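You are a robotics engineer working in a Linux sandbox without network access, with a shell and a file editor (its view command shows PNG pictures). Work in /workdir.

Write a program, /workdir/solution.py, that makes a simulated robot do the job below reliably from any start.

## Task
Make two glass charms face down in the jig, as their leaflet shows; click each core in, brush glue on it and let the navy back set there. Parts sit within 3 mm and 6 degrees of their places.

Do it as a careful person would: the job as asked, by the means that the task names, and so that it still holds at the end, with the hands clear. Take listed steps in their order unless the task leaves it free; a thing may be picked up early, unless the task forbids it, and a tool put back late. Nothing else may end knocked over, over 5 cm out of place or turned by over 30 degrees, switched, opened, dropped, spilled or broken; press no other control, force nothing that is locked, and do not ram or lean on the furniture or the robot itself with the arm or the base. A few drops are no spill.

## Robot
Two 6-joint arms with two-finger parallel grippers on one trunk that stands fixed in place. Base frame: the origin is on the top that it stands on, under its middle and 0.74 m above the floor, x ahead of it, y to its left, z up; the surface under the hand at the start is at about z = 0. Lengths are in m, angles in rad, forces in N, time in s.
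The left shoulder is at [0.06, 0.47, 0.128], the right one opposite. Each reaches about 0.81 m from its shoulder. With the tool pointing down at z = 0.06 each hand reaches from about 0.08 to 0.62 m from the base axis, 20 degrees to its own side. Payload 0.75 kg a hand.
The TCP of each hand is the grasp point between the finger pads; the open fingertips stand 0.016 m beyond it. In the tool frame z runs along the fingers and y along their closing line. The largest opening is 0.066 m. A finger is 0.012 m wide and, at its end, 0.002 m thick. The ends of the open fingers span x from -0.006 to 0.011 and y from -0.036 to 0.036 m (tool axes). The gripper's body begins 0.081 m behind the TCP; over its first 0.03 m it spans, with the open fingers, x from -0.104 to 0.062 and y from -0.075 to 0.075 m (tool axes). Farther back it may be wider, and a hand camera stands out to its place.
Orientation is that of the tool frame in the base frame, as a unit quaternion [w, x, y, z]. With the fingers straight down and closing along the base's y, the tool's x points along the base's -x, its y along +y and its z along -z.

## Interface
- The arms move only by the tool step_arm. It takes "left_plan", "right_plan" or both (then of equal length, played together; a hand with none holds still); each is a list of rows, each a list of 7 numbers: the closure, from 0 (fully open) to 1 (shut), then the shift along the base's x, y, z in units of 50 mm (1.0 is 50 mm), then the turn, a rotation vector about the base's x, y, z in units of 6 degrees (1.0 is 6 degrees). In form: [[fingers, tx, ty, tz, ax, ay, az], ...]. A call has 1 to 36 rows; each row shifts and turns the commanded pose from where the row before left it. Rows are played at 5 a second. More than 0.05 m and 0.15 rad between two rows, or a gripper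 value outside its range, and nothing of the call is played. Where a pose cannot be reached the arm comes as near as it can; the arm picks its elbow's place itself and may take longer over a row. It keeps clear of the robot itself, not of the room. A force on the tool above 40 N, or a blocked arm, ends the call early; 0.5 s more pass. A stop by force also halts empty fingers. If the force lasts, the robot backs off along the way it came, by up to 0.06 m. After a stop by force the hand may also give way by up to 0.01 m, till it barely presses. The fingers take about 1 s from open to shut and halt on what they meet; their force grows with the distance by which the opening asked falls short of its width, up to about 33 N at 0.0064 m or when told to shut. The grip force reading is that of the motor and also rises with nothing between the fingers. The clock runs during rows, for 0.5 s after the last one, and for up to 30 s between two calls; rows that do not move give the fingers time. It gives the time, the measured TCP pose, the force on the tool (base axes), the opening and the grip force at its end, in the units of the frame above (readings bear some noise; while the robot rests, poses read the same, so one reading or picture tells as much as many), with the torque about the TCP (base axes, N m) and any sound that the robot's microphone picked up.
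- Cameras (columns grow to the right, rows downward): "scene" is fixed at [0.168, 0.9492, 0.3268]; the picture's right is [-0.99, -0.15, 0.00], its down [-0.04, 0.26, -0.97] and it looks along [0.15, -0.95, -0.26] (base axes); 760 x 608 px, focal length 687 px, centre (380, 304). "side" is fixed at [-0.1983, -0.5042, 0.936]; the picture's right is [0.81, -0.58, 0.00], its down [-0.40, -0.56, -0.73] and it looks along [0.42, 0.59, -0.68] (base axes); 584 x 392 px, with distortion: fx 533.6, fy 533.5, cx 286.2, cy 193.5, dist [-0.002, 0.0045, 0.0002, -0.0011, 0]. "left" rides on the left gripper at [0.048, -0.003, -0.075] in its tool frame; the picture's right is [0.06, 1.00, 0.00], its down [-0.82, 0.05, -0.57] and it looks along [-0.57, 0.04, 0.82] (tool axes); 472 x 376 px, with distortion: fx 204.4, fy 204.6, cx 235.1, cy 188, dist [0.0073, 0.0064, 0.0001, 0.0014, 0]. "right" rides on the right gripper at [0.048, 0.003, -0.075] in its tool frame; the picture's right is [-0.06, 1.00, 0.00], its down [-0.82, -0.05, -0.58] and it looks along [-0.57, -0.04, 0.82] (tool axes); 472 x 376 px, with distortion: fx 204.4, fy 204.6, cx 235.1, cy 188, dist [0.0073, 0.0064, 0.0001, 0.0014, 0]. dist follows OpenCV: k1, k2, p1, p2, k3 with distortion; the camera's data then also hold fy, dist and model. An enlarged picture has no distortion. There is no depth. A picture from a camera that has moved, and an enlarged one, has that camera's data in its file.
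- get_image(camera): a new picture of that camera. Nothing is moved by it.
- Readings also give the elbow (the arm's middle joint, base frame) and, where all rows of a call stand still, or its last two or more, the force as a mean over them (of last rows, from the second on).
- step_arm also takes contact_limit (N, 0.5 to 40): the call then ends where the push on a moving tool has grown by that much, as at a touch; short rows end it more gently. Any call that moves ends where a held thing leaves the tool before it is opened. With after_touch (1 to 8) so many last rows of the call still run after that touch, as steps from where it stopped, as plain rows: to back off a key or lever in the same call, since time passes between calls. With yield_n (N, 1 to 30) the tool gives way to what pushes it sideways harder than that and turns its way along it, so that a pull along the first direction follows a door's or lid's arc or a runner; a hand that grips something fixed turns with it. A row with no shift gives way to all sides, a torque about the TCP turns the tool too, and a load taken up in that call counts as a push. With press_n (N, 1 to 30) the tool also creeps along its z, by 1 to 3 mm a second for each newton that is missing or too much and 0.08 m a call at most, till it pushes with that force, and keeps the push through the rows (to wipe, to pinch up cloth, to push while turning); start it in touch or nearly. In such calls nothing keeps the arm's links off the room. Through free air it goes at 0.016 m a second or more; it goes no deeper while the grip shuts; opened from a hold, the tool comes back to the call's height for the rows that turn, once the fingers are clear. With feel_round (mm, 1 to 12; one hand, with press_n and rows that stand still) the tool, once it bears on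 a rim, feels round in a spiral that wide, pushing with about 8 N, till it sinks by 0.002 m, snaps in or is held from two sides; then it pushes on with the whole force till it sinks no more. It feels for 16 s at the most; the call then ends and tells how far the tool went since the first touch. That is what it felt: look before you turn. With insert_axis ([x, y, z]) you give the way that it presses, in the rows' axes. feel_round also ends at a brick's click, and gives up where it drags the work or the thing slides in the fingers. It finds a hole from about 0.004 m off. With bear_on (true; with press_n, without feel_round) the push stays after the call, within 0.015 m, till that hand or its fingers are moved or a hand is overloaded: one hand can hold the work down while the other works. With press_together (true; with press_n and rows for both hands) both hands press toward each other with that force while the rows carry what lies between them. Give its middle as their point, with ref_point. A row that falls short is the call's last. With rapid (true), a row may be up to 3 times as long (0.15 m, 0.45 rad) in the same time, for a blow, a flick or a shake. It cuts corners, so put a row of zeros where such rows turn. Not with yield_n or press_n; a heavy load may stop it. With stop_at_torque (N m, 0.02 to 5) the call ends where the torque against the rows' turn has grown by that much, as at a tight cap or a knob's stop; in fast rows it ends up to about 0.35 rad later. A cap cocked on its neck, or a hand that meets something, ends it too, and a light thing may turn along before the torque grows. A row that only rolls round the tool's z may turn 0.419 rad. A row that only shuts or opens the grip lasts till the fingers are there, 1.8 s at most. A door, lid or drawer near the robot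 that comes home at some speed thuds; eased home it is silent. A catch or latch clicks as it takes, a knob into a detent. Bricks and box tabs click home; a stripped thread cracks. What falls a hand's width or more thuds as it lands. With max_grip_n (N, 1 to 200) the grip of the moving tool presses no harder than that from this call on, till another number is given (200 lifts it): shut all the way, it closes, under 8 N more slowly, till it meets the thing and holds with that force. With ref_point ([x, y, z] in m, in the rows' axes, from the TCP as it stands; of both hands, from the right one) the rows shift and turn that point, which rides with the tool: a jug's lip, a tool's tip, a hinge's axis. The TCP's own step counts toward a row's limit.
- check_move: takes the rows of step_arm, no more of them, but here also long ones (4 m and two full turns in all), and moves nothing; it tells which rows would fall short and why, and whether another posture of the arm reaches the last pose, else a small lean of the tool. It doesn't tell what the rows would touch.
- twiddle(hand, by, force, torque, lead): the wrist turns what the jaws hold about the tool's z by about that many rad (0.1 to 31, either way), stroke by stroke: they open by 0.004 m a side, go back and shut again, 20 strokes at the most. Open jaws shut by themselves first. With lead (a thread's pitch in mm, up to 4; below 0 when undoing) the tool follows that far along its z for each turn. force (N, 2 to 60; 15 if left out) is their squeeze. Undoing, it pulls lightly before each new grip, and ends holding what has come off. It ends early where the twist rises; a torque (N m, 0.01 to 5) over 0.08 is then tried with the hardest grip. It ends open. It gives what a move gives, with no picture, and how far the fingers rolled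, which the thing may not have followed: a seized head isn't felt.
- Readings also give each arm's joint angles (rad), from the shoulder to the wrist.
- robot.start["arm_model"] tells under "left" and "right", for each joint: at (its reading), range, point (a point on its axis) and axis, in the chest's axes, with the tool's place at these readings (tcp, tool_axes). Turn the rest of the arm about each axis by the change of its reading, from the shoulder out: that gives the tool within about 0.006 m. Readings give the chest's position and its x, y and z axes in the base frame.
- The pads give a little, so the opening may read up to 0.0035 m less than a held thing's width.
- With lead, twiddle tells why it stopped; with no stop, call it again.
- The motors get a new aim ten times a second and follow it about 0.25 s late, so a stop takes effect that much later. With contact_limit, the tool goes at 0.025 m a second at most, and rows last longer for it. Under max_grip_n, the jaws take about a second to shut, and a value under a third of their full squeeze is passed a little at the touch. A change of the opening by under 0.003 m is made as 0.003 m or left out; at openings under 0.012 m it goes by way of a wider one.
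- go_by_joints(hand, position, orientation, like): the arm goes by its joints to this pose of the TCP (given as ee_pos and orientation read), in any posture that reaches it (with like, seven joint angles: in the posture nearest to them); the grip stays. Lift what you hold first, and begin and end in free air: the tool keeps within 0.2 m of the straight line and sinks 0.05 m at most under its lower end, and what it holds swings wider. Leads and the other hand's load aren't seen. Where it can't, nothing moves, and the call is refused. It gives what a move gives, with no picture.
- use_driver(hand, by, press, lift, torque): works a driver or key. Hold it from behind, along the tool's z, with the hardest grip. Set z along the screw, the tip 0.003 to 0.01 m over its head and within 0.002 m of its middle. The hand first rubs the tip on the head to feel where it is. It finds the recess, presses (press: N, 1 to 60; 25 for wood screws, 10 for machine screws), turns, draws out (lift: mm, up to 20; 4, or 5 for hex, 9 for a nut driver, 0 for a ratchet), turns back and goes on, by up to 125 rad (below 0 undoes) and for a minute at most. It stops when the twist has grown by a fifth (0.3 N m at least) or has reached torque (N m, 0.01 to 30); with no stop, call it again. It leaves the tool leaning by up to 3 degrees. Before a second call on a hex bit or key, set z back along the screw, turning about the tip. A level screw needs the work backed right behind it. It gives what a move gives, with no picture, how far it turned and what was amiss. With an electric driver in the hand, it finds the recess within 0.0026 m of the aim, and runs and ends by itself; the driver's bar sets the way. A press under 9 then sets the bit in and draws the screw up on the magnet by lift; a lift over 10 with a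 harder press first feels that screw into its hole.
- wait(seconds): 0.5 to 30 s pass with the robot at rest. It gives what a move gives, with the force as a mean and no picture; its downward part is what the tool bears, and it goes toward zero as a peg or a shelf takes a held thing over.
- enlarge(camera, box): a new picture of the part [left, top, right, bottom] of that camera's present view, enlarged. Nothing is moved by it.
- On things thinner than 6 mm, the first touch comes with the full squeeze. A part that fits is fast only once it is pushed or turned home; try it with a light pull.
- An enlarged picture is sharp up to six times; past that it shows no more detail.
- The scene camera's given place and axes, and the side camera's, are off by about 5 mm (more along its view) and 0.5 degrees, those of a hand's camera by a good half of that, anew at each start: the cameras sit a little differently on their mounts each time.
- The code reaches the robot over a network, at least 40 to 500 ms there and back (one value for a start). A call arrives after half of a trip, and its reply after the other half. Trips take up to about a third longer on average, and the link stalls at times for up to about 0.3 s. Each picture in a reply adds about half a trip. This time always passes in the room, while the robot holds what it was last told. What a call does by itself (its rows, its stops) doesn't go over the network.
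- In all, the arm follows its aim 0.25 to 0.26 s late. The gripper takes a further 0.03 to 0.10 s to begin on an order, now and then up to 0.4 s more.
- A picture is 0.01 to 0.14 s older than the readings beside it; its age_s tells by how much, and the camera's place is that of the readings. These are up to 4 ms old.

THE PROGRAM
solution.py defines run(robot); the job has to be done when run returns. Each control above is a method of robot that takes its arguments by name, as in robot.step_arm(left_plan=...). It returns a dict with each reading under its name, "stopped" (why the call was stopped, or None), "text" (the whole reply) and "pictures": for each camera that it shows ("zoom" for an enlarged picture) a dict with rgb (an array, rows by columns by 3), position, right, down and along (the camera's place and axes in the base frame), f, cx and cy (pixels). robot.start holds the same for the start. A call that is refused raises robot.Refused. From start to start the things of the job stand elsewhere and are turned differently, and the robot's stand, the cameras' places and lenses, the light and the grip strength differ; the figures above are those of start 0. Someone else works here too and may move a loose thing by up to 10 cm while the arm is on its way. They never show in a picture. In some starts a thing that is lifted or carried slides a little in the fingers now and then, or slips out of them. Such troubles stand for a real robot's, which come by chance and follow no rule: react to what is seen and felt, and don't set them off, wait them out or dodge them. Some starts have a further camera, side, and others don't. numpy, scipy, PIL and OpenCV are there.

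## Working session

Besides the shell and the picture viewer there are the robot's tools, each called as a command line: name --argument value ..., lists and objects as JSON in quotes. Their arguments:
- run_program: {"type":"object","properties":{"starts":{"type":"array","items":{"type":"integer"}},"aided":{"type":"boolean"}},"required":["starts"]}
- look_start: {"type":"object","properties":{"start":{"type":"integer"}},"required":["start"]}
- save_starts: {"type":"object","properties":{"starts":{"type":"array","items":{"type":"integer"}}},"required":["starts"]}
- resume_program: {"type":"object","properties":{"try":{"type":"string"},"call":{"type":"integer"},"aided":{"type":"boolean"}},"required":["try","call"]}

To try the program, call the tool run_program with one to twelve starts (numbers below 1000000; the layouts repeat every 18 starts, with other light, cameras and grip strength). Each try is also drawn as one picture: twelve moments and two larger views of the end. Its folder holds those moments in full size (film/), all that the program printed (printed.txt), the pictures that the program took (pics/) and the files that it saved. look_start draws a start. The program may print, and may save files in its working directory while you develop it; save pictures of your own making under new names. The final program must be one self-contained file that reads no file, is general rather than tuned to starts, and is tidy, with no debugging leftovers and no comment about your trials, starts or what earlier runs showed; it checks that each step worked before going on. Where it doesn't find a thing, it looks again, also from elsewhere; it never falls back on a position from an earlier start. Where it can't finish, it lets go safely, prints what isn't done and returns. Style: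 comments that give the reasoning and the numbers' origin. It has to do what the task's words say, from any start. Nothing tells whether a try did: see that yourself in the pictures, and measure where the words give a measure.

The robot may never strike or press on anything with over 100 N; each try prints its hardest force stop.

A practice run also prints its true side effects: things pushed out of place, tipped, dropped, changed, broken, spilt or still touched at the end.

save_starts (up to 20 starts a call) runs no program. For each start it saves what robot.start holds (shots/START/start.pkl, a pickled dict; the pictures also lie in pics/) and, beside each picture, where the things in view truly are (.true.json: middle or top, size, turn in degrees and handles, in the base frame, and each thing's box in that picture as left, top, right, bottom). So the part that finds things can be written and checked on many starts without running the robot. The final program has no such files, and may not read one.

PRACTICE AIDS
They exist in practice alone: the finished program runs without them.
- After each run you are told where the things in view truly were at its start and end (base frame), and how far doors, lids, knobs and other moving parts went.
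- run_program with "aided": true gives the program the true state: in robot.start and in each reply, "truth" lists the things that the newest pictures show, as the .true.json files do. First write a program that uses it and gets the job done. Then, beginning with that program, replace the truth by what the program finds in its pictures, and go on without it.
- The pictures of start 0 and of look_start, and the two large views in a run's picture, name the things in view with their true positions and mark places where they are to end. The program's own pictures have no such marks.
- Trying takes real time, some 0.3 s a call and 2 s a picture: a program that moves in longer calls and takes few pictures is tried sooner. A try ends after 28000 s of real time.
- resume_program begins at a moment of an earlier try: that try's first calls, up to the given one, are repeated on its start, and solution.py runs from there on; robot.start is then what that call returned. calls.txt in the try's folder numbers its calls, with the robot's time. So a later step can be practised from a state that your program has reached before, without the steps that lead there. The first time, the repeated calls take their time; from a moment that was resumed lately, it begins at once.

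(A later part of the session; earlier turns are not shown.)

```bash
cd /workdir && cat src/60_bench.py
```

```text
# ---------------------------------------------------------------- the bench

SIDES = (1, -1)     # the left and the right nest, each with its board
SIDE_NAMES = {1: "left", -1: "right"}
HOVER = 35 * MM
DOME_DOWN = 3.3 * MM     # a glass whose rim lies higher than this over a flat top is the right way up


def note(*_): pass  # dev
class Bench:
    """The left arm, what it knows of the things on the table, and its ways between them."""

    def __init__(self, robot):
        self.robot, self.arm = robot, Arm(robot)
        self.jig, self.leaflet, self.boards = None, None, {}
        self.table_edge = flat(-1, 0, 0)                # it is looked for only if it is needed
        self.stacks = {side: [] for side in SIDES}      # what lies on each nest
        self.lying = {}                                 # (part, side): where it was last seen
        self.unsure = set()                             # those of them that need a close look
        self.flipped = set()                            # those that lie upside down
        self.spun = set()                               # the sides whose picture may have turned unseen
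        self.held = None                                # the held part with its side, and its pose in the tool frame
        self.brush = None                               # its pose in the tool frame while it is held
        self.prints = {}                                # the face of a back and of a core, as they lay on their stands

    def nest(self, side, jig=None):
        return (jig or self.jig) @ flat(0, side * NEST_Y, NEST_TOP)

    def stand(self, disc, side):
        return self.boards[side] @ Pose(p=disc.place(side))

    def stand_tops(self):
        return np.array([self.stand(disc, side).p for disc in DISCS for side in SIDES])

    def on_stand(self, disc, side):
        pose = self.lying.get((disc, side))
        return pose is not None and np.linalg.norm(pose.p - self.stand(disc, side).p) < 8 * MM

    def ground(self, point):
        """The place under a point, on a board or else on the table."""
        on_board = any((np.abs(board.inverse() @ point)[:2] < [0.1075, 0.07]).all() for board in self.boards.values())
        return np.r_[point[:2], BOARD_TOP * on_board]

    def looks(self, part, side):
        """The kind of part whose outline this one shows: upside down, each card looks like the other."""
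        return CARDS[part is PICTURE] if part in CARDS and (part, side) in self.flipped else part

    def fixed(self):
        """What can't be moved, beginning with the table, the trunk with its foot, and the arm's own foot."""
        found = [Block(self.table_edge @ flat(1, 0, 0), (1000, 1000), 0, 0), Block(Pose(), (0, 0), 32, 1000),
                 Block(Pose(), (0, 0), 59, 85), Block(flat(*self.arm.chain.points[0][:2], 0), (0, 0), 84, 170)]
        if self.leaflet:
            found.append(Slope(self.leaflet))
        if self.jig:
            found += [Block(self.jig, (40, 80), 0, 12), Block(self.jig, (12, 104), 0, 7)]
            for side in SIDES:
                found.append(Block(self.nest(side), (0, 0), 30, 0))
                found += [Block(self.nest(side).shifted(self.jig.R @ pin), (0, 0), 2, 6) for pin in PINS]
                if self.stacks[side]:
                    found.append(Block(self.nest(side), (0, 0), 21.5, 7.8))
        return found

    def holder(self):
        """The brush's holder, and the brush while it stands in that."""
        pose = self.boards[-1] @ BRUSH_ON_BOARD
        return [Block(pose, (0, 0), 19, 46)] + [Block(pose, (0, 0), 12, 124)] * (self.brush is None)

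    def fixtures(self):
        """All that stands on the table, but for the loose parts."""
        found = self.fixed()
        for side, board in self.boards.items():
            found.append(Block(board, (107.5, 70), 0, 8))
            found += [Block(self.stand(disc, side), (0, 0), 16.3 if disc is GLASS else 12, 0) for disc in DISCS]
            found += [Block(board @ SAMPLE_ON_BOARD, (0, 0), 25, 25)] if side > 0 else self.holder()
        return found

    def loose(self, but=None, spare=0):
        return [Block(pose, (0, 0), part.radius / MM + spare, part.height / MM)
                for (part, side), pose in self.lying.items() if (part, side) != but]

    def obstacles(self, but=None, spare=0):
        return self.fixtures() + self.loose(but, spare)

    # -------- moving about

    def raised(self, pose, height):
        """The angles for a pose lifted to a height, leaning outward as far as the reach needs, or None."""
        axis = unit(np.cross(pose.p - self.arm.chain.points[0], Z))
        for lean in np.arange(0, 41, 4) * DEG:
            q = self.arm.angles(Pose(turn(axis * lean) @ pose.R, (*pose.p[:2], max(height, pose.p[2]))))
            if q is not None:
                return q
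        return None

    def go(self, goal):
        """Up, across and down to a pose in free air, over the lowest way that is clear."""
        arm, obstacles = self.arm, self.obstacles()
        points = np.vstack([finger_points(arm.gap), BODY_POINTS])
        if self.brush:
            points = np.vstack([points, self.brush @ (np.linspace(BRUSH_TIP, BRUSH_TOP, 12)[:, None] * Z)])
        start = arm.hand
        # Near the trunk or the leaflet the hand has no room to turn; then it does so closer to its shoulder.
        roomy = arm.chain.points[0] * [1, 1, 0] + [0.11, -0.22, 0]
        for detour in ([], [Pose(start.R, roomy), Pose(goal.R, roomy)]):
            for height in (0.06, 0.09, 0.13, 0.17, 0.21, 0.26):
                up = [arm.q] + [self.raised(start, z) for z in np.arange(height, start.p[2], -0.04)[::-1]]
                down = [self.raised(goal, z) for z in [*np.arange(height, goal.p[2], -0.04), 0]]
                across = [up[-1]] + [self.raised(pose, height) for pose in detour] + [down[0]]
                if any(q is None for q in up + across + down):
                    continue
                room = [clearance(obstacles, arm.model.hand(q) @ points)
                        for a, b in zip(across, across[1:]) for q in np.linspace(a, b, 25)]
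                # The arm trails and sags by up to 15 mm on its way.
                if min(room) > max(min(25 * MM, room[0] - 3 * MM, room[-1] - 3 * MM), 15 * MM):
                    return arm.follow(up + across[1:-1] + down)
        raise Trouble("there is no clear way")

    def hover(self, goal):
        """Comes to rest at a pose; a second short move takes out the first one's 2 degrees of lag."""
        arm, above = self.arm, goal.shifted(10 * MM * Z)
        if arm.angles(above) is None:
            raise Trouble("a place is out of reach")
        if np.linalg.norm(arm.hand.p - goal.p) > 0.04 or np.linalg.norm(turn_between(arm.hand.R, goal.R)) > 0.3:
            self.go(above)
        arm.follow([arm.q, arm.angles(above)])
        arm.come_down(goal.p - arm.hand.p)

    def possible(self, goal, gap, obstacles, margin, elbow=0.7):
        """Whether the hand can come down to this pose, with the fingers clear by a margin."""
        return (clearance(obstacles, goal @ finger_points(gap)) >= margin
                and clearance(obstacles, goal @ BODY_POINTS) >= 12 * MM
                and self.arm.angles(goal, elbow) is not None
                and self.arm.angles(goal.shifted((HOVER + 15 * MM) * Z)) is not None)

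    def orientations(self, place, swing=0):
        """Headings and leans for the tool at a place, the easiest first."""
        heading = self.arm.outward(place) + swing * DEG
        options = sorted(((yaw, lean) for yaw in range(-180, 180, 15) for lean in range(-35, 46, 5)),
                         key=lambda o: abs(o[0]) / 40 + abs(o[1]) / 5)
        return [(heading + yaw * DEG, lean * DEG) for yaw, lean in options]

    def look_at(self, place, width, swing=0):
        """A picture of so wide a stretch, from as near and as straight above as there is room for."""
        arm, obstacles = self.arm, self.obstacles()
        if arm.closure:
            arm.open(rows=2)
        for distance in width / 2 + np.array([0, 0.04, 0.09]):
            for yaw, lean in self.orientations(place, swing):
                R = pointing(yaw, lean)
                goal = Pose(R, place - R @ (FINGERTIPS + distance * Z))
                if (clearance(obstacles, goal @ np.vstack([finger_points(arm.OPEN), BODY_POINTS])) > 20 * MM
                        and arm.angles(goal, 0.75) is not None):
                    self.go(goal)
                    return arm.look(place, width)
        raise Trouble("there is no room to look at a place")

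    # -------- getting to know the table

    def prepare(self):
        """Parks the right arm, learns the left arm's errors and finds the things."""
        right = read_pose(self.robot.start, "right").p
        if right[1] > -0.3:
            way = np.array([0.33, -0.40, 0.26]) - right
            rows = int(np.linalg.norm(way) / 0.03) + 1
            self.robot.step_arm(right_plan=[[0, *(way / rows / (50 * MM)).tolist(), 0, 0, 0]] * rows)
        self.arm.open(rows=1)
        views = self.survey()
        calibration = Calibration(self.arm.model)
        self.learn_at_jig(calibration, views)
        # The boards lie far apart, so they show how the arm's foot is tilted.
        things = {side: calibration.add_thing(self.find_board(views, side, DISCS)) for side in SIDES}
        for view in views:
            for thing, outline in [(0, jig_outline)] + [(thing, board_outline) for thing in things.values()]:
                if np.linalg.norm(view.camera.p - calibration.pose(thing).p) < 0.45:
                    calibration.add_view(thing, view, outline, calibration.pose(thing), spread(2, 2, 0.7, 1))
        calibration.adjust(2, 2)
        # Edges are found to a few tenths of a pixel; a larger misfit means a wrong model.
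        if calibration.adjust(0.3) > 0.3:
            raise Trouble("the pictures of the jig and the boards don't agree")
        self.jig = calibration.pose(0)
        self.boards = {side: calibration.pose(thing) for side, thing in things.items()}
        self.lying = {(disc, side): self.stand(disc, side) for disc in DISCS for side in SIDES}
        note("cal", calibration.x, self.jig.R, self.jig.p)  # dev
        self.find_leaflet(views)
        self.find_bezels(views)
        note("state", self)  # dev

    def survey(self):
        views = []
        for x, y, z, lean in SURVEY:
            self.go(Pose(pointing(0, lean * DEG), (x, y, z)))
            views.append(self.arm.look())
        return views

    def learn_at_jig(self, calibration, views):
        arm = self.arm
        found = [Map([view], NEST_TOP, TOP_LOW, TOP_HIGH, 4 * MM).match(
            jig_drawing, 0.1, np.arange(-90, 90, 6) * DEG) for view in views]
        self.jig, score = max(found, key=lambda f: f[1])
        if score < 0.55:
            raise Trouble("the jig isn't in sight")
        calibration.add_thing(self.jig)
        for yaw, lean, distance in JIG_LOOKS:
            middle = self.jig @ (NEST_TOP * Z)
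            camera = pointing(self.jig.yaw + yaw * DEG, lean * DEG) @ arm.model.mount.R
            goal = Pose(camera, middle - distance * camera[:, 2]) @ arm.model.mount.inverse()
            if arm.angles(goal) is None:
                continue
            self.go(goal)
            view = arm.look(middle, 0.2)
            guess, _ = Map([view], NEST_TOP, middle - 0.13, middle + 0.13, 1.5 * MM).match(
                jig_drawing, 0.1, self.jig.yaw + np.arange(-12, 13, 3) * DEG)
            if calibration.add_view(0, view, jig_outline, guess, spread(5, 5, 2, 2)):
                calibration.adjust(3, 2)
                self.jig = calibration.pose(0)
        if len(calibration.edges) < len(JIG_LOOKS) / 2:
            raise Trouble("the jig isn't seen well enough")
        calibration.add_fingers(arm.look(arm.hand @ (5 * MM * Z), 0.075))

    def find_board(self, views, side, discs, where=lambda points: True):
        plan = Map(views, 8 * MM, TOP_LOW, TOP_HIGH, 3 * MM)
        board, score = plan.match(board_drawing(side, discs), 0.136, np.arange(-180, 180, 6) * DEG, where(plan.points))
        if score < 0.45:
            raise Trouble("a board isn't in sight")
        nearest = sorted(views, key=lambda view: np.linalg.norm(view.camera.p - board.p))[:3]
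        return Fit(nearest, board_outline, board, spread(3, 0, 0, 2.5)).pose

    def find_boards_again(self):
        """Someone may have moved a board, with what lies on it."""
        views = self.survey()
        for side, old in self.boards.items():
            discs = [disc for disc in DISCS if self.on_stand(disc, side)]
            new = self.find_board(views, side, discs, lambda points: np.linalg.norm(points - old.p, axis=-1) < 0.15)
            # An emptied board looks the same when turned round.
            if abs(wrap(new.yaw - old.yaw)) > np.pi / 2:
                new = new @ flat(0, 0, 0, np.pi)
            print("board", side, (new.p - old.p) * 1e3, round(wrap(new.yaw - old.yaw) / DEG))  # dev
            self.boards[side] = new
            for disc in discs:
                self.lying[disc, side] = self.stand(disc, side)

    def find_leaflet(self, views):
        """It stands behind the jig."""
        plan = Map(views, 0, TOP_LOW, TOP_HIGH, 3 * MM)
        self.leaflet, score = plan.match(leaflet_drawing, 0.201, np.arange(-30, 31, 2) * DEG,
                                         plan.points[..., 0] > self.jig.p[0] + 0.05)
        if score < 0.5:
            raise Trouble("the leaflet isn't in sight")

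    def find_ledges(self, place):
        """Poses on the edge of the top at a place, with their x axes pointing inward."""
        if place[2] > 0:
            board = min(self.boards.values(), key=lambda board: np.linalg.norm(board.p - place))
            return [board @ flat(0, 0, BOARD_TOP, quarter * np.pi / 2) @ flat(-out * MM, along * MM, 0)
                    for quarter, (out, half) in enumerate([(107.5, 70), (70, 107.5)] * 2)
                    for along in np.arange(35 - half, half - 34, 10)]
        # The table's near edge is free midway between the trunk and the arm's foot.
        middle = np.array([-0.06, self.arm.chain.points[0][1] / 2, 0])
        plan = Map([self.look_at(middle, 0.22)], 0, middle - [0.12, 0.09, 0], middle + [0.1, 0.09, 0], 1 * MM)
        note("pic")  # dev
        edge, score = plan.match(table_edge_drawing, 0.06, np.arange(-8, 9) * DEG,
                                 np.abs(plan.points[..., 1] - middle[1]) < 2 * MM)
        print("  table edge", edge.p * 1e3, round(edge.yaw / DEG), round(score, 2))  # dev
        if score < 0.6:
            raise Trouble("the table's edge isn't in sight")
        self.table_edge = edge
        return [edge]

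    def unclaimed(self, points, but, apart):
        """Which of these places lie before the leaflet and apart from the round things that are known."""
        known = [pose.p for key, pose in self.lying.items() if key != but]
        known += [self.nest(side).p for side in SIDES if self.stacks[side] or but is None]
        # No disc stays on the sample's dome or on the brush, but their rims pass for one up to 10 mm beside them.
        rounded = [self.boards[1] @ SAMPLE_ON_BOARD.p, self.boards[-1] @ BRUSH_ON_BOARD.p]
        free = (self.leaflet.inverse() @ points)[..., 0] < -15 * MM
        for place, least in [(place, apart) for place in known] + [(place, max(apart, 15 * MM)) for place in rounded]:
            free &= np.linalg.norm((points - place)[..., :2], axis=-1) > least
        return free

    def find_bezels(self, views):
        """The two likeliest places; a close look will tell whether bezels lie there."""
        plan = Map(views, 5 * MM, TOP_LOW, TOP_HIGH, 1.5 * MM)
        where, found = self.unclaimed(plan.points, None, 22 * MM), []
        for _ in SIDES:
            found.append(plan.match(bezel_drawing, 0.029, [0], where)[0])
            where &= np.linalg.norm(plan.points - found[-1].p, axis=-1) > 30 * MM
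        for side, bezel in zip(SIDES, sorted(found, key=lambda bezel: -bezel.p[1])):
            self.lying[BEZEL, side] = bezel
            self.unsure.add((BEZEL, side))

    def find_turn(self, part, views, pose, within=180):
        """The pose turned as a bezel's tab or a disc's print shows it, or None if they are missing.

        From above, a glass or a picture looks the same however it is turned.
        """
        if part is BEZEL:
            pose, contrast = find_tab(views, pose, within)
            # Half hidden by a finger it scores about 0.35, and seems turned by some degrees.
            return pose if contrast > (0.45 if self.held else 0.2) else None
        if part not in self.prints:
            return pose
        found = [find_print(view, part, pose, self.prints[part], within) for view in views]
        turned, correlation = max(found, key=lambda f: f[1])
        print("  print", round(correlation, 2), round(wrap(turned.yaw - pose.yaw) / DEG))  # dev
        # A wrong turn scores under 0.25. A core's grain is faint enough to be lost in a glare.
        return turned if correlation > 0.4 else pose if part is CORE else None

    def rested(self, part, pose, view):
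        """A picture tells the distance least well, so a rim that seems just over or in its top is put on that."""
        gap, ray = pose.p[2] - part.radius * np.sin(pose.slant) - self.ground(pose.p)[2], view.camera.p - pose.p
        return pose.shifted(-gap * ray / ray[2]) if -4.5 * MM < gap < 2.5 * MM else pose

    def examine(self, part, side, place):
        """Looks at a place from two sides; if the part lies there, notes its pose and which side is up."""
        key, flipped = (part, side), False
        views = [self.look_at(place * [1, 1, 0] + 10 * MM * Z, 0.11, swing) for swing in (30, -30)]
        fits = {kind: max((fit_resting([view], kind, place) for view in views), key=lambda fit: fit.support)
                for kind in (CARDS if part in CARDS else [part])}
        fit = max(fits.values(), key=lambda fit: fit.support)
        height = fit.pose.p[2] - self.ground(fit.pose.p)[2]
        if part in CARDS:
            kind = BACK if is_printed(fit) else PICTURE
            fit, flipped = fits[kind], kind is not part
        elif part is CORE:
            flipped = not has_hub(fit)
        elif part is GLASS:
            # It looks the same either way, but on a flat top its dome holds the rim 5 mm up.
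            # Elsewhere it counts as upside down, unless it has stayed on its stand.
            if height < 9.5 * MM and fit.pose.slant < 8 * DEG:
                flipped = height < DOME_DOWN
            else:
                flipped = key in self.flipped or np.linalg.norm(fit.pose.p - self.stand(part, side).p) > 8 * MM
        note("fits", fit)  # dev
        print("  examine", part.name, fit.pose.p * 1e3, round(fit.pose.slant / DEG), round(fit.support, 2), "flipped" * bool(flipped))  # dev
        # Where the turn can't be seen, it most likely is what it was.
        pose = fit.pose @ flat(0, 0, 0, self.lying[key].yaw - fit.pose.yaw)
        if not flipped:
            pose = self.find_turn(part, views, pose)
        # A smaller ring, such as an empty stand, passes for a disc that lies under the table's or a board's top.
        sunk = fit.pose.p[2] < -4 * MM or height < -6 * MM
        if fit.support < 0.72 or pose is None or sunk or not self.unclaimed(pose.p, key, 8 * MM):
            return False
        self.lying[key] = self.rested(part, pose, fit.views[0])
        self.unsure.discard(key)
        if part is PICTURE:
            self.spun.add(side)
        self.flipped = self.flipped - {key} | ({key} if flipped else set())
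        return True

    def search(self, part, side):
        """Looks for a part where it was, then around there, then over the whole work top."""
        last = self.lying[part, side].p * [1, 1, 0]
        if self.examine(part, side, last):
            return
        self.find_boards_again()
        grid = [np.array([x, y, 0]) for x in (0.14, 0.27, 0.40) for y in np.arange(-0.12, 0.53, 0.128)]
        grid.sort(key=lambda middle: np.linalg.norm(middle - last))
        # A plain disc scores over 0.8 and a printed one about 0.5; faint rings come last but for those nearby.
        looks = [(self.lying[part, side].p * [1, 1, 0], 0.35), *((m, 0.5) for m in grid), *((m, 0.35) for m in grid)]
        tried = []
        for middle, faintest in looks:
            view = self.look_at(middle, 0.22)
            note("pic")  # dev
            plans = [Map([view], z, middle - 0.12, middle + 0.12, 0.7 * MM) for z in (3 * MM, 11 * MM, 20 * MM)]
            scores = np.stack([plan.rings(part.radius) for plan in plans])
            points = np.stack([plan.points for plan in plans])
            scores *= self.unclaimed(points, (part, side), 10 * MM)
            # A bezel on its nest has so many rings that some of them fit anywhere near it.
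            for nest in (self.nest(other) for other in SIDES if self.stacks[other]):
                back = nest.inverse()
                scores *= passing(back @ points.reshape(-1, 3), back @ view.camera.p,
                                  BEZEL_HEIGHT).reshape(scores.shape) > 18 * MM
            for _ in range(4):
                for place in tried:
                    scores *= np.linalg.norm((points - place)[..., :2], axis=-1) > 12 * MM
                print("  ring", points.reshape(-1, 3)[scores.argmax()] * 1e3, scores.max().round(2))  # dev
                if scores.max() < faintest:
                    break
                tried.append(points.reshape(-1, 3)[scores.argmax()])
                if self.examine(part, side, tried[-1]):
                    return
        raise Lost(f"the {SIDE_NAMES[side]} {part.name} is nowhere to be seen")
```

```bash
cd /workdir && cat tools/see.py tools/mkres.py mk.sh fin.sh tools/lib.py tools/ed.py; ls runs/102_start84 runs/102_start84/pics | head -40; head -30 runs/102_start84/calls.txt
```

```text
from lib import *
# usage: see.py run [cols] [slice or call numbers]  : noted pictures with overlays
run=sys.argv[1]; cols=int(sys.argv[2]) if len(sys.argv)>2 else 5
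log=load('runs/'+run); N={n[0]:n for n in notes('runs/'+run)}; ims=[]
I=[i for i,(n,k,r) in enumerate(log) if i and r.get('pictures') and i in N]
if len(sys.argv)>3: I=eval('I['+sys.argv[3]+']') if ':' in sys.argv[3] else [int(i) for i in sys.argv[3].split(',') if log[int(i)][2].get('pictures')]
w=min(944,1760//cols)
for i in I:
    im=list(log[i][2]['pictures'].values())[0]['rgb'][:,:,::-1]; k=w/im.shape[1]; im=cv2.resize(im,None,fx=k,fy=k,interpolation=cv2.INTER_AREA if k<1 else cv2.INTER_CUBIC); n=N.get(i,(i,''))
    if n[1]=='fits':
        for uv,ok in n[2]:
            for u,o in list(zip((uv+.5)*k-.5,ok))[::1 if k>1 else 2]: cv2.circle(im,tuple((u*16).round().astype(int).tolist()),14,(255,0,255) if o else (255,255,0),-1,cv2.LINE_AA,4)
    cv2.putText(im,f'{i} {n[1] if n[1]!="fits" else ""}',(5,22),0,.7,(0,0,255),2); ims.append(im)
mont(ims,cols,'view/a.png')
# usage: mkres.py run call exp.py : solution.py that resumes with the knowledge of the last state note at or before that call
from lib import *
run=sys.argv[1]; call=int(sys.argv[2]); log=load('runs/'+run); N=notes('runs/'+run); st=log[0][2]
SS=[n[1] for n in N if n[0]=='state']; print('states at',[s['call'] for s in SS])
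S=[s for s in SS if s['call']<=call][-1]
pic={k:(np.asarray(v).tolist() if k!='rgb' else None) for k,v in st['pictures']['left'].items()}
head={'arm_model':st['arm_model'],'chest position':st['chest position'],'pictures':{'left':pic}}
txt=f'''
STATE={S!r}
HEAD={head!r}
def resumed(robot):
    HEAD['pictures']['left']['rgb']=np.zeros((376,472,3),np.uint8)
    r=robot.start if 'left_ee_pos' in robot.start else robot._r.wait(seconds=.5)
    robot.start={{**r,**HEAD}}; robot.log[0]=('start',{{}},robot.start)
    J=Job(robot); restore(J,STATE)
    robot.notes+=[('cal',np.array(STATE['cal']),J.jig.R,J.jig.p)]
    return J
'''
open('exp/_head.py','w').write(txt); os.system('./mk.sh exp/_head.py '+' '.join(sys.argv[3:]))
print('resume at call',S['call'],S['stacks'])
#!/bin/bash
# usage: mk.sh exp/file.py   -> solution.py = src + dev wrapper + experiment
cd /workdir; cat src/[1-8]*.py tools/dev.py "$@" > solution.py; python -m py_compile solution.py && echo built
#!/bin/bash
# the final program: the sources without their development lines
cd /workdir; cat src/[0-8]*.py | grep -v '# dev$' > solution.py; python -m py_compile solution.py && echo built $(wc -l < solution.py) lines
awk 'length>120{print "long",NR,length}' solution.py | tr '\n' ' '; python tools/unused.py
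import glob,pickle,sys,os
sys.path.insert(0,'/workdir/tools')
from mont import mont
for _f in sorted(glob.glob('/workdir/src/[1-8]*.py')): exec(compile(open(_f).read(),_f,'exec'))
np.set_printoptions(linewidth=200,suppress=True,precision=2)
def load(run):
    L=pickle.load(open(run+'/log.pkl','rb'))
    for n,k,r in L:
        for p in r.get('pictures',{}).values():
            if p['rgb'].ndim<3: p['rgb']=cv2.imdecode(p['rgb'],1)
    return L
def notes(run): return pickle.load(open(run+'/notes.pkl','rb'))
class Replay:
    def __init__(s,log): s.log=log; s.start=log[0][2]; s.i=0; s.Refused=Exception
    def __getattr__(s,name):
        def f(**k):
            s.i+=1; n,_,r=s.log[s.i]; assert n==name,(s.i,n,name); return r
        return f
def rgb_of(m,wb=True):
    t=m.tones.copy()
    if wb: t[...,1:]-=np.median(t[m.seen][:,1:],0)
    L,a,b=np.moveaxis(t,-1,0); g=L-(a-b)/3; return np.ascontiguousarray((np.exp(np.stack([g-b,g,g+a],-1))*150-8).clip(0,255).astype(np.uint8)*m.seen[...,None])
def views_of(log,model):
    out=[]; last=log[0][2]
    for i,(n,k,r) in enumerate(log[1:],1):
        if 'left_ee_pos' in r: last=r
        if k.get('camera')=='left':
            v=View(list(r['pictures'].values())[0],model,np.array(last['left_joint angles'])[model.chain.used],last['left_finger_gap']); v.i=i; v.kind=n; v.raw=list(r['pictures'].values())[0]['rgb']; out.append(v)
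    return out
def paint(v,items,k=1):
    im=cv2.resize(v.rgb.astype(np.uint8)[:,:,::-1],None,fx=k,fy=k,interpolation=cv2.INTER_CUBIC)
    for uv,col in items:
        for u in (np.reshape(uv,(-1,2))+.5)*k-.5:
            if np.abs(u).max()<5000: cv2.circle(im,tuple((u*16).round().astype(int).tolist()),14,col,-1,cv2.LINE_AA,4)
    return im
def setup(run):
    """log, model, jig, dict call->view"""
    log=load('runs/'+run); N=notes('runs/'+run); c=next(n for n in N if n[0]=='cal'); m=Model(log[0][2]); m.set(c[1])
    return log,m,Pose(c[2],c[3]),{v.i:v for v in views_of(log,m)}
_d=open('/workdir/tools/dev.py').read(); exec(_d[_d.index('def restore'):])
def job_of(run,call=None):
    """A Job with the knowledge of the last state note at or before that call."""
    log,m,jig,V=setup(run); SS=[n[1] for n in notes('runs/'+run) if n[0]=='state']; S=SS[0] if call is None else [s for s in SS if s['call']<=call][-1]
    J=Job(Replay(log)); restore(J,S); J.robot.i=S['call']
    last=[r for n,k,r in log[:S['call']+1] if 'left_ee_pos' in r][-1]; J.arm.take(last)
    return J,log,V
def sub(f,a,b,n=1):
    s=open(f).read(); assert s.count(a)>=1,(f,a); open(f,'w').write(s.replace(a,b) if n==0 else s.replace(a,b,n))
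def between(f,a,b,new):
    s=open(f).read(); i=s.index(a); j=s.index(b,i) if b else len(s); open(f,'w').write(s[:i]+new+s[j:])
CORE,SHAPES,FIND,ARM,ROOM,BENCH,JOB=['/workdir/src/'+f+'.py' for f in '10_core 20_shapes 30_find 40_arm 50_room 60_bench 70_job'.split()]
runs/102_start84:
calls.txt
film
film.png
pics
printed.txt
solution.py

runs/102_start84/pics:
000_left.json
000_left.png
000_right.json
000_right.png
000_scene.json
000_scene.png
000_side.json
000_side.png
003_left.json
003_left.png
006_left.json
006_left.png
008_left.json
008_left.png
010_left.json
010_left.png
013_left.json
013_left.png
015_left.json
015_left.png
018_zoom.json
018_zoom.png
020_zoom.json
020_zoom.png
023_zoom.json
023_zoom.png
025_zoom.json
025_zoom.png
028_zoom.json
028_zoom.png
030_zoom.json
1 0.8 s step_arm
2 4.1 s step_arm
3 4.2 s get_image
4 5.7 s step_arm
5 5.8 s get_image
6 8.2 s step_arm
7 8.3 s get_image
8 9.8 s step_arm
9 9.9 s get_image
10 11.3 s step_arm
11 11.4 s get_image
12 13.7 s step_arm
13 13.8 s get_image
14 20.5 s step_arm
15 20.6 s enlarge
16 24.3 s step_arm
17 24.4 s enlarge
18 27.3 s step_arm
19 27.4 s enlarge
20 29.7 s step_arm
21 29.9 s enlarge
22 33.2 s step_arm
23 33.3 s enlarge
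24 36.5 s step_arm
25 36.6 s enlarge
26 39.8 s step_arm
27 40.0 s enlarge
28 42.7 s step_arm
29 42.9 s enlarge
30 45.4 s step_arm
```

```bash
cd /workdir && cat tools/mont.py; cat tools/dev.py; for s in 84 87 88; do echo == $s; ls runs/102_start$s/pics/*.png | xargs -n1 basename | tail -48 | tr '\n' ' '; done; tail -110 runs/102_start84/calls.txt | tr '\n' ';'
```

```text
import sys,cv2,numpy as np
def mont(ims,cols,out,w=None):
    ims=[cv2.imread(i) if isinstance(i,str) else i for i in ims]
    if w: ims=[cv2.resize(i,(w,int(i.shape[0]*w/i.shape[1])),interpolation=cv2.INTER_AREA if w<i.shape[1] else cv2.INTER_CUBIC) for i in ims]
    H=max(i.shape[0] for i in ims); W=max(i.shape[1] for i in ims)
    M=np.zeros((H*((len(ims)+cols-1)//cols),W*cols,3),np.uint8)
    for k,i in enumerate(ims): M[k//cols*H:k//cols*H+i.shape[0],k%cols*W:k%cols*W+i.shape[1]]=i
    cv2.imwrite(out,M)
if __name__=='__main__':
    mont(sys.argv[4:],int(sys.argv[2]),sys.argv[1],int(sys.argv[3]) or None)


import pickle, time, traceback
np.set_printoptions(linewidth=200,suppress=True,precision=2)
class Rec:
    def __init__(s,robot): s._r=robot; s.start=robot.start; s.Refused=robot.Refused; s.log=[('start',{},robot.start)]; s.notes=[]
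    def __getattr__(s,name):
        def f(**k):
            r=getattr(s._r,name)(**k); s.log.append((name,k,r)); return r
        return f
    def save(s):
        out=[]
        for n,k,r in s.log:
            r=dict(r); r['pictures']={c:{**p,'rgb':cv2.imencode('.png',np.asarray(p['rgb']))[1]} for c,p in r.get('pictures',{}).items() if n!='start' or c=='left'}; out.append((n,k,r))
        pickle.dump(out,open('log.pkl','wb')); pickle.dump(s.notes,open('notes.pkl','wb'))
REC=[]; _print=print; LINES=[]
def print(*a,**k):
    """Everything goes to log.txt; only troubles and the ending are shown."""
    line=' '.join(map(str,a)); LINES.append('%3d %s'%(len(REC[0].log)-1 if REC else 0,line))
    if line.startswith(('Trouble','Not done','!','Done')): _print(LINES[-1][:230])
def run(robot):
    rec=Rec(robot); REC[:]=[rec]; LINES[:]=[]
    try: experiment(rec)
    except Exception: print('!',traceback.format_exc()[-200:]); LINES.append(traceback.format_exc())
    finally: rec.save(); open('log.txt','w').write('\n'.join(LINES)+'\n')
def state_of(J):
    P=lambda p:None if p is None else (p.R.tolist(),p.p.tolist())
    return dict(cal=next(n for n in REC[0].notes if n[0]=='cal')[1].tolist(),jig=P(J.jig),leaflet=P(J.leaflet),boards={s:P(b) for s,b in J.boards.items()},call=len(REC[0].log)-1,
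        lying={(k[0].name,k[1]):P(p) for k,p in J.lying.items()},unsure=[(k[0].name,k[1]) for k in J.unsure],flipped=[(k[0].name,k[1]) for k in J.flipped],stacks={s:len(v) for s,v in J.stacks.items()},closure=J.arm.closure,slack=J.arm.slack.tolist(),
        held=J.held and ((J.held[0][0].name,J.held[0][1]),P(J.held[1])),prints={k.name:v.round(5).tolist() for k,v in J.prints.items()},spun=list(J.spun),brush=P(J.brush),taken=P(J.taken_at),letgo=P(J.let_go_at))
def truth_text(T): return ' '.join('%s(%d,%d y%d t%d z%d)'%(t['name'][:3],round(t['centre'][0]*1e3),round(t['centre'][1]*1e3),t['yaw'],t['tilt'],round(t['foot_top_z'][1]*1e3)) for t in T)
def note(tag,*a):
    rec=REC[0]; i=len(rec.log)-1
    if tag=='cal': rec.notes.append((tag,)+a); print('cal',a[0]*1e3)
    elif tag in('state','trouble'):
        if any(n[0]=='cal' for n in rec.notes): rec.notes.append(('state',state_of(a[0])))
    elif tag=='fits':
        rec.notes.append((i,tag,[(m.view.pixels(f.pose.inverse()@c,m.points),f.on_edge[-len(m.points):]) for f in a if hasattr(f,'on_edge') for m,c in zip(f.matches[-1:],f.cameras[-1:])]))
    else:
        rec.notes.append((i,tag)+a)
        if tag in('pick','lay','stroke'): print('  ',tag,*[x*1e3 for x in a])
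        if tag=='held': print('   held',a[0]*1e3,round(a[1][1]/DEG,1),round(a[2],2))
        if tag=='nest': print('   nest',a[0]*1e3,round(a[1],2),a[2][:2]*1e3,round(a[3],2))
        if tag=='inspect':
            print('   inspect tab',round(a[4]/DEG),round(a[5],2),'TRUE',truth_text([t for t in rec.log[-1][2].get('truth',[]) if np.hypot(*(np.array(t['centre'])-a[3])[:2])<.025]))
def tell(name):
    print('   T',truth_text([t for t in REC[0].log[-1][2].get('truth',[]) if name in t['name']]))
def restore(J,S):
    P=lambda p:None if p is None else Pose(np.array(p[0]),p[1]); parts={p.name:p for p in [BEZEL]+DISCS}
    J.arm.model.set(np.array(S['cal'])); J.arm.closure=S['closure']; J.arm.slack=np.array(S['slack'])
    J.jig=P(S['jig']); J.leaflet=P(S['leaflet']); J.boards={s:P(b) for s,b in S['boards'].items()}
    J.stacks={s:([BEZEL]+DISCS)[:n] for s,n in S['stacks'].items()}
    J.lying={(parts[k[0]],k[1]):P(p) for k,p in S['lying'].items()}; J.unsure={(parts[k[0]],k[1]) for k in S['unsure']}
    J.flipped={(parts[k[0]],k[1]) for k in S.get('flipped',[])}
    J.held=S['held'] and ((parts[S['held'][0][0]],S['held'][0][1]),P(S['held'][1])); J.brush=P(S['brush']); J.prints={parts[k]:np.array(v) for k,v in S.get('prints',{}).items()}; J.spun=set(S.get('spun',[])); J.taken_at=P(S['taken']); J.let_go_at=P(S.get('letgo'))
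== 84
258_left.png 260_zoom.png 262_zoom.png 264_zoom.png 266_zoom.png 268_zoom.png 271_zoom.png 273_zoom.png 275_zoom.png 277_zoom.png 279_zoom.png 281_zoom.png 283_zoom.png 285_zoom.png 290_zoom.png 299_zoom.png 308_zoom.png 323_zoom.png 338_zoom.png 347_zoom.png 360_zoom.png 371_zoom.png 394_zoom.png 398_zoom.png 405_zoom.png 410_zoom.png 422_zoom.png 430_zoom.png 441_zoom.png 447_zoom.png 458_zoom.png 461_zoom.png 465_zoom.png 468_zoom.png 471_zoom.png 474_zoom.png 477_zoom.png 480_zoom.png 483_zoom.png 487_zoom.png 490_zoom.png 494_zoom.png 497_zoom.png 500_zoom.png 503_zoom.png 506_zoom.png 509_zoom.png 512_zoom.png == 87
157_zoom.png 162_zoom.png 175_zoom.png 184_zoom.png 189_zoom.png 200_zoom.png 210_zoom.png 215_zoom.png 224_zoom.png 234_zoom.png 239_zoom.png 249_zoom.png 261_zoom.png 276_zoom.png 287_zoom.png 295_zoom.png 310_zoom.png 320_zoom.png 343_zoom.png 347_zoom.png 356_zoom.png 361_zoom.png 371_zoom.png 373_zoom.png 376_zoom.png 378_left.png 380_left.png 382_left.png 384_left.png 386_left.png 388_left.png 390_zoom.png 392_zoom.png 394_zoom.png 398_zoom.png 408_zoom.png 417_zoom.png 429_zoom.png 434_zoom.png 444_zoom.png 447_zoom.png 471_zoom.png 475_zoom.png 484_zoom.png 489_zoom.png 498_zoom.png 506_zoom.png 517_zoom.png == 88
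144_zoom.png 155_zoom.png 160_zoom.png 173_zoom.png 184_zoom.png 189_zoom.png 199_zoom.png 212_zoom.png 217_zoom.png 228_zoom.png 234_zoom.png 252_zoom.png 256_zoom.png 272_zoom.png 274_zoom.png 276_zoom.png 280_zoom.png 295_zoom.png 299_zoom.png 310_zoom.png 314_zoom.png 325_zoom.png 335_zoom.png 349_zoom.png 366_zoom.png 375_zoom.png 388_zoom.png 397_zoom.png 420_zoom.png 424_zoom.png 432_zoom.png 438_zoom.png 448_zoom.png 459_zoom.png 470_zoom.png 475_zoom.png 485_zoom.png 488_zoom.png 491_zoom.png 494_zoom.png 497_zoom.png 521_zoom.png 525_zoom.png 532_zoom.png 537_zoom.png 548_zoom.png 557_zoom.png 568_zoom.png 350 864.5 s step_arm;351 867.1 s step_arm;352 868.8 s step_arm;353 870.4 s step_arm;354 870.5 s enlarge;355 871.9 s step_arm;356 875.0 s step_arm;357 875.8 s step_arm;358 880.5 s step_arm;359 880.6 s enlarge;360 881.9 s step_arm;361 886.6 s step_arm;362 891.2 s step_arm;363 895.8 s step_arm;364 900.5 s step_arm;365 902.3 s step_arm;366 904.5 s step_arm;367 906.4 s step_arm;368 907.3 s step_arm;369 911.9 s step_arm;370 912.0 s enlarge;371 916.8 s step_arm;372 921.5 s step_arm;373 926.1 s step_arm;374 927.5 s step_arm;375 929.8 s step_arm;376 932.3 s step_arm;377 933.5 s step_arm;378 933.7 s enlarge;379 935.6 s step_arm;380 936.5 s step_arm;381 941.1 s step_arm;382 945.8 s step_arm;383 950.4 s step_arm;384 952.0 s step_arm;385 953.7 s step_arm;386 955.1 s step_arm;387 957.8 s step_arm;388 958.7 s step_arm;389 958.8 s enlarge;390 960.3 s step_arm;391 962.8 s step_arm;392 963.6 s step_arm;393 968.3 s step_arm;394 968.4 s enlarge;395 970.0 s step_arm;396 974.6 s step_arm;397 979.2 s step_arm;398 983.9 s step_arm;399 988.5 s step_arm;400 991.1 s step_arm;401 993.9 s step_arm;402 996.4 s step_arm;403 997.2 s step_arm;404 1001.9 s step_arm;405 1002.0 s enlarge;406 1003.0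 s step_arm;407 1007.8 s step_arm;408 1007.9 s enlarge;409 1009.0 s step_arm;410 1013.6 s step_arm;411 1013.7 s enlarge;412 1014.7 s step_arm;413 1019.4 s step_arm;414 1019.5 s enlarge;415 1020.6 s step_arm;416 1025.2 s step_arm;417 1025.3 s enlarge;418 1026.3 s step_arm;419 1031.0 s step_arm;420 1031.1 s enlarge;421 1032.1 s step_arm;422 1036.7 s step_arm;423 1036.9 s enlarge;424 1037.8 s step_arm;425 1042.5 s step_arm;426 1042.6 s enlarge;427 1043.6 s step_arm;428 1048.2 s step_arm;429 1048.4 s enlarge;430 1051.0 s step_arm;431 1051.8 s step_arm;432 1056.4 s step_arm;433 1056.5 s enlarge;434 1057.5 s step_arm;435 1062.2 s step_arm;436 1062.3 s enlarge;437 1063.3 s step_arm;438 1067.9 s step_arm;439 1068.0 s enlarge;440 1069.2 s step_arm;441 1073.8 s step_arm;442 1074.0 s enlarge;443 1074.9 s step_arm;444 1079.6 s step_arm;445 1079.7 s enlarge;446 1080.8 s step_arm;447 1085.4 s step_arm;448 1085.5 s enlarge;449 1086.5 s step_arm;450 1091.1 s step_arm;451 1091.3 s enlarge;452 1092.2 s step_arm;453 1096.9 s step_arm;454 1097.0 s enlarge;455 1098.0 s step_arm;456 1102.6 s step_arm;457 1102.7 s enlarge;458 1104.7 s step_arm;459 1109.2 s step_arm;
```

```bash
cd /workdir && cat src/20_shapes.py
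```

```text
# ---------------------------------------------------------------- shapes
# Lengths are measured from pictures of the things, in mm.

LIGHTER = np.ones(3)

# A finger's inner face in the tool frame, y counted outward from half the opening: a point
# 25 mm up its back, the two corners of its tip, and a point 25 mm up its front.
FINGER = np.array([[13.4, 13.0, -10.1], [8.6, -0.1, 14.9], [-1.35, -0.1, 15.05], [-10.25, 2.3, -9.95]]) * MM
FINGER_END = 1.8 * MM    # thickness of the tip
PAD_CORNER, PAD_WIDTH = np.array([9.3, 0, 15.8]) * MM, 11 * MM    # the corner on the camera's side
FINGERTIPS = PAD_CORNER - PAD_WIDTH / 2 * X                       # the middle of their ends

NEST_Y = 40 * MM         # the nests' middles along the jig
NEST_TOP = 20 * MM
BOARD_TOP = 8 * MM
BOARD_BORDER, TABLE_BORDER = 4.6 * MM, 6.6 * MM     # the wood round a board's mat and round the grey top


def finger_corners(side, gap):
    return (FINGER + Y * gap / 2) * [1, side, 1]


def grip_point(lean, height):
    """The middle of the pads at this height over their lowest corner, in the tool frame."""
    back = min(height / max(np.sin(abs(lean)), 1e-6), PAD_WIDTH) / 2
    up = (height - back * np.sin(abs(lean))) / np.cos(lean)
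    return PAD_CORNER - [back if lean >= 0 else PAD_WIDTH - back, 0, up]


def finger_points(gap):
    """Points on the fingers' last 25 mm, in the tool frame."""
    half = gap / 2 / MM
    rings = [(15.8, -1.7, 9.5, 2), (11, -3.5, 10, 4.2), (5, -5.5, 11, 7), (-10, -10.5, 13.5, 13)]
    return np.array([(x, side * (half + y), z) for z, front, back, thick in rings for side in (-1, 1)
                     for x in np.linspace(front, back, 4) for y in (0, thick)]) * MM


# The gripper's body (from the robot's description and pictures): the fingers' roots, the rail
# that they run on and, across that, the two camera brackets.
BODY_POINTS = np.array(
    [(x, y, -45) for x in (-20, 28) for y in np.linspace(-60, 60, 7)]
    + [(x, y, z) for x in np.linspace(-34, 36, 4) for y in np.linspace(-75, 75, 9) for z in (-81, -108, -135)]
    + [(x, y, -115) for x in (-20, 28) for y in (-105, 105)]
    + [(x, y, z) for x in (-115, -95, -75, -55, 50, 65) for y in (-32, 0, 32) for z in (-81, -108, -135)]) * MM


def finger_outline(gap):
    edges = []
    for side in (-1, 1):
        back, near, far, front = finger_corners(side, gap)
        edges += [segment(near + side * FINGER_END * Y, back, X, LIGHTER, 16),
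                  segment(near, far, -side * Y, LIGHTER, 12),
                  segment(far, front, -side * Y, LIGHTER, 16)]
    return sum(edges[1:], edges[0])


def jig_outline(eye, empty=True):
    """The jig's edges that turn away from the eye: there no wall or shadow lies beside them."""
    edges = []
    for side in (-1, 1):
        nest = Pose(p=side * NEST_Y * Y)
        rim = circle(29.8 * MM, 19.5 * MM, -LIGHTER, 90).placed(nest)
        edges.append(rim[rim.facing(eye) < -0.05])
        if empty:
            hole = circle(16.35 * MM, 20.4 * MM, LIGHTER, 60).placed(nest)
            edges.append(hole[hole.facing(eye) > 0.05])
    corners = np.array([[1, 1, 1], [-1, 1, 1], [-1, -1, 1], [1, -1, 1]]) * [39.9, 79.9, 11.0] * MM
    for a, b in zip(corners, np.roll(corners, -1, 0)):
        edge = segment(a, b, np.cross(unit(b - a), Z), [-0.1, 0.5, 0.8], 24)   # brown to grey
        passing = edge.points + (eye - edge.points) * (NEST_TOP - a[2]) / (eye[2] - a[2])
        clear = np.hypot(passing[:, 0], np.abs(passing[:, 1]) - NEST_Y) > 32 * MM
        edges.append(edge[clear & (edge.facing(eye) < -0.03)])
    return sum(edges[1:], edges[0])


def board_outline(eye):
    """Where a board's green mat meets its wooden border."""
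    corners = np.array([[1, 1, 1], [-1, 1, 1], [-1, -1, 1], [1, -1, 1]]) * [103, 65.3, 8] * MM
    edges = [segment(a, b, np.cross(unit(b - a), Z), [1, 0.6, 0.3], 20)
             for a, b in zip(corners, np.roll(corners, -1, 0))]
    return sum(edges[1:], edges[0])


def ledge_outline(border):
    """Where the redder border of a board or of the table begins, to both sides of a disc."""
    left, right = (segment(border * X + side * 22 * MM * Y, border * X + side * 42 * MM * Y, -X, [1, 0, -1], 20)
                   for side in (-1, 1))
    return lambda eye: left + right


BEZEL_RADIUS, BEZEL_HEIGHT, BEZEL_MOUTH, BEZEL_LIP = np.array([21.5, 7.8, 20.12, 17.2]) * MM
TAB_TOP = 7.3 * MM
PINS = 24.3 * MM * spokes(8)[1::2]     # around each nest; they leave a bezel 0.8 mm of play


def passing(points, eye, z):
    """How far from the z axis the lines of sight to these points cross the height z."""
    at = points + (eye - points) * (z - points[:, 2:]) / (eye[2] - points[:, 2:])
    return np.hypot(at[:, 0], at[:, 1])


def rim_outline(eye):
    """Both edges of a bezel's top. Polished brass is bright or dark as the light falls."""
    return circle(BEZEL_RADIUS, BEZEL_HEIGHT, 0, 96) + circle(BEZEL_MOUTH, BEZEL_HEIGHT, 0, 96)


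class Part:
    """A kind of round part. Its frame is in the middle of its wall's foot.

    `seat` is the frame's height over the nest when the part is in place, and `stand` its place
    on the left board; the right board is the mirror image. `to_brass` is the change of colour
    from its face to the bezel around it.
    """
    dome, contrast = 0.0, 0.2
    force = 4                 # a card buckles under a hard grip

    def __init__(self, name, radius, height, seat, stand=(0, 0, 0), to_brass=0):
        self.name, self.radius, self.height, self.seat = name, radius * MM, height * MM, seat * MM
        self.stand, self.face = np.array(stand) * MM, circle(self.radius, self.height, to_brass, 96)
        self.points = self.radius * spokes(24) + self.height * Z

    def place(self, side):
        return self.stand * [1, side, 1]

    def outline(self, eye):
        """The far half of the top edge and the near half of the foot."""
        top, foot = circle(self.radius, self.height, 0), circle(self.radius, 0, 0)
        return top[top.facing(eye) < 0] + foot[foot.facing(eye) > 0]

    def in_bezel(self, pose):
        """Its outline in a bezel's frame, less what the bezel's wall hides."""
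        face = self.face.placed(pose)
        return lambda eye: face[(face.points[:, 2] > BEZEL_HEIGHT)
                                | (passing(face.points, eye, BEZEL_HEIGHT) < BEZEL_MOUTH - 0.3 * MM)]


class Bezel(Part):
    """The brass ring. Its x axis runs along its tab."""
    force = 12

    def __init__(self):
        super().__init__("bezel", BEZEL_RADIUS / MM, BEZEL_HEIGHT / MM, 0)
        tab = np.array([(27, 0), (33, -5), (33, 5), (38, -4), (38, 4), (40.5, 0)]) * MM
        self.points = np.vstack([self.points, np.c_[tab, [TAB_TOP] * len(tab)]])

    def outline(self, eye):
        foot, lip = circle(BEZEL_RADIUS, 0, 0), circle(BEZEL_LIP, 1.2 * MM, 0)
        return (rim_outline(eye) + foot[passing(foot.points, eye, BEZEL_HEIGHT) > BEZEL_RADIUS + 0.5 * MM]
                + lip[passing(lip.points, eye, BEZEL_HEIGHT) < BEZEL_MOUTH - 0.5 * MM])


class Glass(Part):
    """Clear but for a pale ring at its rim; its dome hangs under its frame."""
    dome, contrast = 5 * MM, 0.06

    def __init__(self):
        super().__init__("glass", 19, 2, 1.3, (-75, 35, 19))
        # Against the brass the ring looks 0.2 mm wider than it does in the open.
        self.face = (circle(19.2 * MM, self.height, (0.1, -0.2, -1), 96)
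                     + circle(18.1 * MM, self.height, (0, 0.4, 1), 96))

    def outline(self, eye):
        return super().outline(eye) + circle(17.9 * MM, self.height, 0)


class Back(Part):
    """Its sharpest edge is where the navy print ends, just inside the pale cut edge."""

    def __init__(self):
        super().__init__("back", 19, 1, 8, (77, -35, 18))
        self.face = circle(18.75 * MM, self.height, LIGHTER, 96)

    def outline(self, eye):
        return self.face


BEZEL, GLASS, BACK = Bezel(), Glass(), Back()
PICTURE = Part("picture", 19, 1, 3.5, (5, -35, 18), (-0.3, -0.6, -1))
CORE = Part("core", 18.9, 3, 6, (5, 35, 18), (-1, -1, -0.6))      # it sinks by 1 mm when it clicks
DISCS = [GLASS, PICTURE, CORE, BACK]
CARDS = [PICTURE, BACK]     # each has a plain face and a printed one

# The brush and its holder share a frame while it stands there: on the table under their middle.
BRUSH_ON_BOARD = Pose(p=np.array([71, -35, 0]) * MM)
SAMPLE_ON_BOARD = Pose(p=np.array([70, 35, 0]) * MM)     # a finished charm, at the same place on the left
SAMPLE_PICTURE = 14 * MM     # the height of its picture, which lies like one on a stand turned over about y
BRUSH_GRIP = 70 * MM
BRUSH_RADIUS, BRUSH_TIP, BRUSH_TOP, HOLDER_RADIUS, HOLDER_TOP = np.array([8, 14, 122, 17, 44]) * MM


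def flanks(eye, low, high):
    """The two straight edges of an upright cylinder or cone; its ends are (radius, height)."""
    angle, half = np.arctan2(eye[1], eye[0]), np.arccos(low[0] / np.hypot(eye[0], eye[1]))
    left, right = (segment(low[0] * out + low[1] * Z, high[0] * out + high[1] * Z, out, 0, 24)
                   for out in (turn(Z * (angle + half)) @ X, turn(Z * (angle - half)) @ X))
    return left + right


def band(eye, radius, z, change):
    """The near half of a ring at which an upright cylinder changes colour, going up."""
    ring = circle(radius, z, change, 48)
    ring = ring[ring.facing(eye) > 0.3]
    return Outline(ring.points, ring.along, Z, change)


def holder_outline(eye):
    foot, top = circle(HOLDER_RADIUS, 8 * MM, [-0.2, 1, 0.8]), circle(HOLDER_RADIUS, HOLDER_TOP, 0)
    sight = unit((top.points - eye)[:, :2])
    beside_brush = np.abs(sight[:, 0] * eye[1] - sight[:, 1] * eye[0]) > BRUSH_RADIUS + 1.5 * MM
    return (foot[foot.facing(eye) > 0] + top[beside_brush | (top.facing(eye) > 0)]
            + flanks(eye, (HOLDER_RADIUS, 8 * MM), (HOLDER_RADIUS, HOLDER_TOP)))


def standing_brush_outline(eye):
    """The blue handle with its pale label."""
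    return (flanks(eye, (8.1 * MM, HOLDER_TOP), (8.1 * MM, BRUSH_TOP))
            + band(eye, 8.15 * MM, 62.1 * MM, [1, 0.6, 0.3]))


def held_brush_outline(eye):
    """Below the fingers: the label's end, the blue handle, the golden ferrule and the grey bristles."""
    bristles, ferrule, neck, shoulder, label = np.array(
        [[3.35, 18.2], [3.45, 25.1], [4.5, 38.1], [7.95, 41.5], [8.05, 62.1]]) * MM
    return (flanks(eye, bristles, ferrule) + flanks(eye, ferrule, neck) + flanks(eye, shoulder, label)
            + band(eye, *ferrule, [0.2, 0, -1]) + band(eye, *neck, [-1, -0.3, 0.7]) + band(eye, *label, [1, 0.6, 0.3]))
```

```bash
cd /workdir && P=runs/102_start84/pics; Q=runs/102_start88/pics; R=runs/102_start87/pics; python tools/mont.py view/a.png 4 440 $P/360_zoom.png $P/371_zoom.png $P/447_zoom.png $P/458_zoom.png $P/461_zoom.png $P/487_zoom.png $Q/475_zoom.png $Q/485_zoom.png $Q/497_zoom.png $R/434_zoom.png $R/444_zoom.png $R/447_zoom.png
```

```text
(no output)
```

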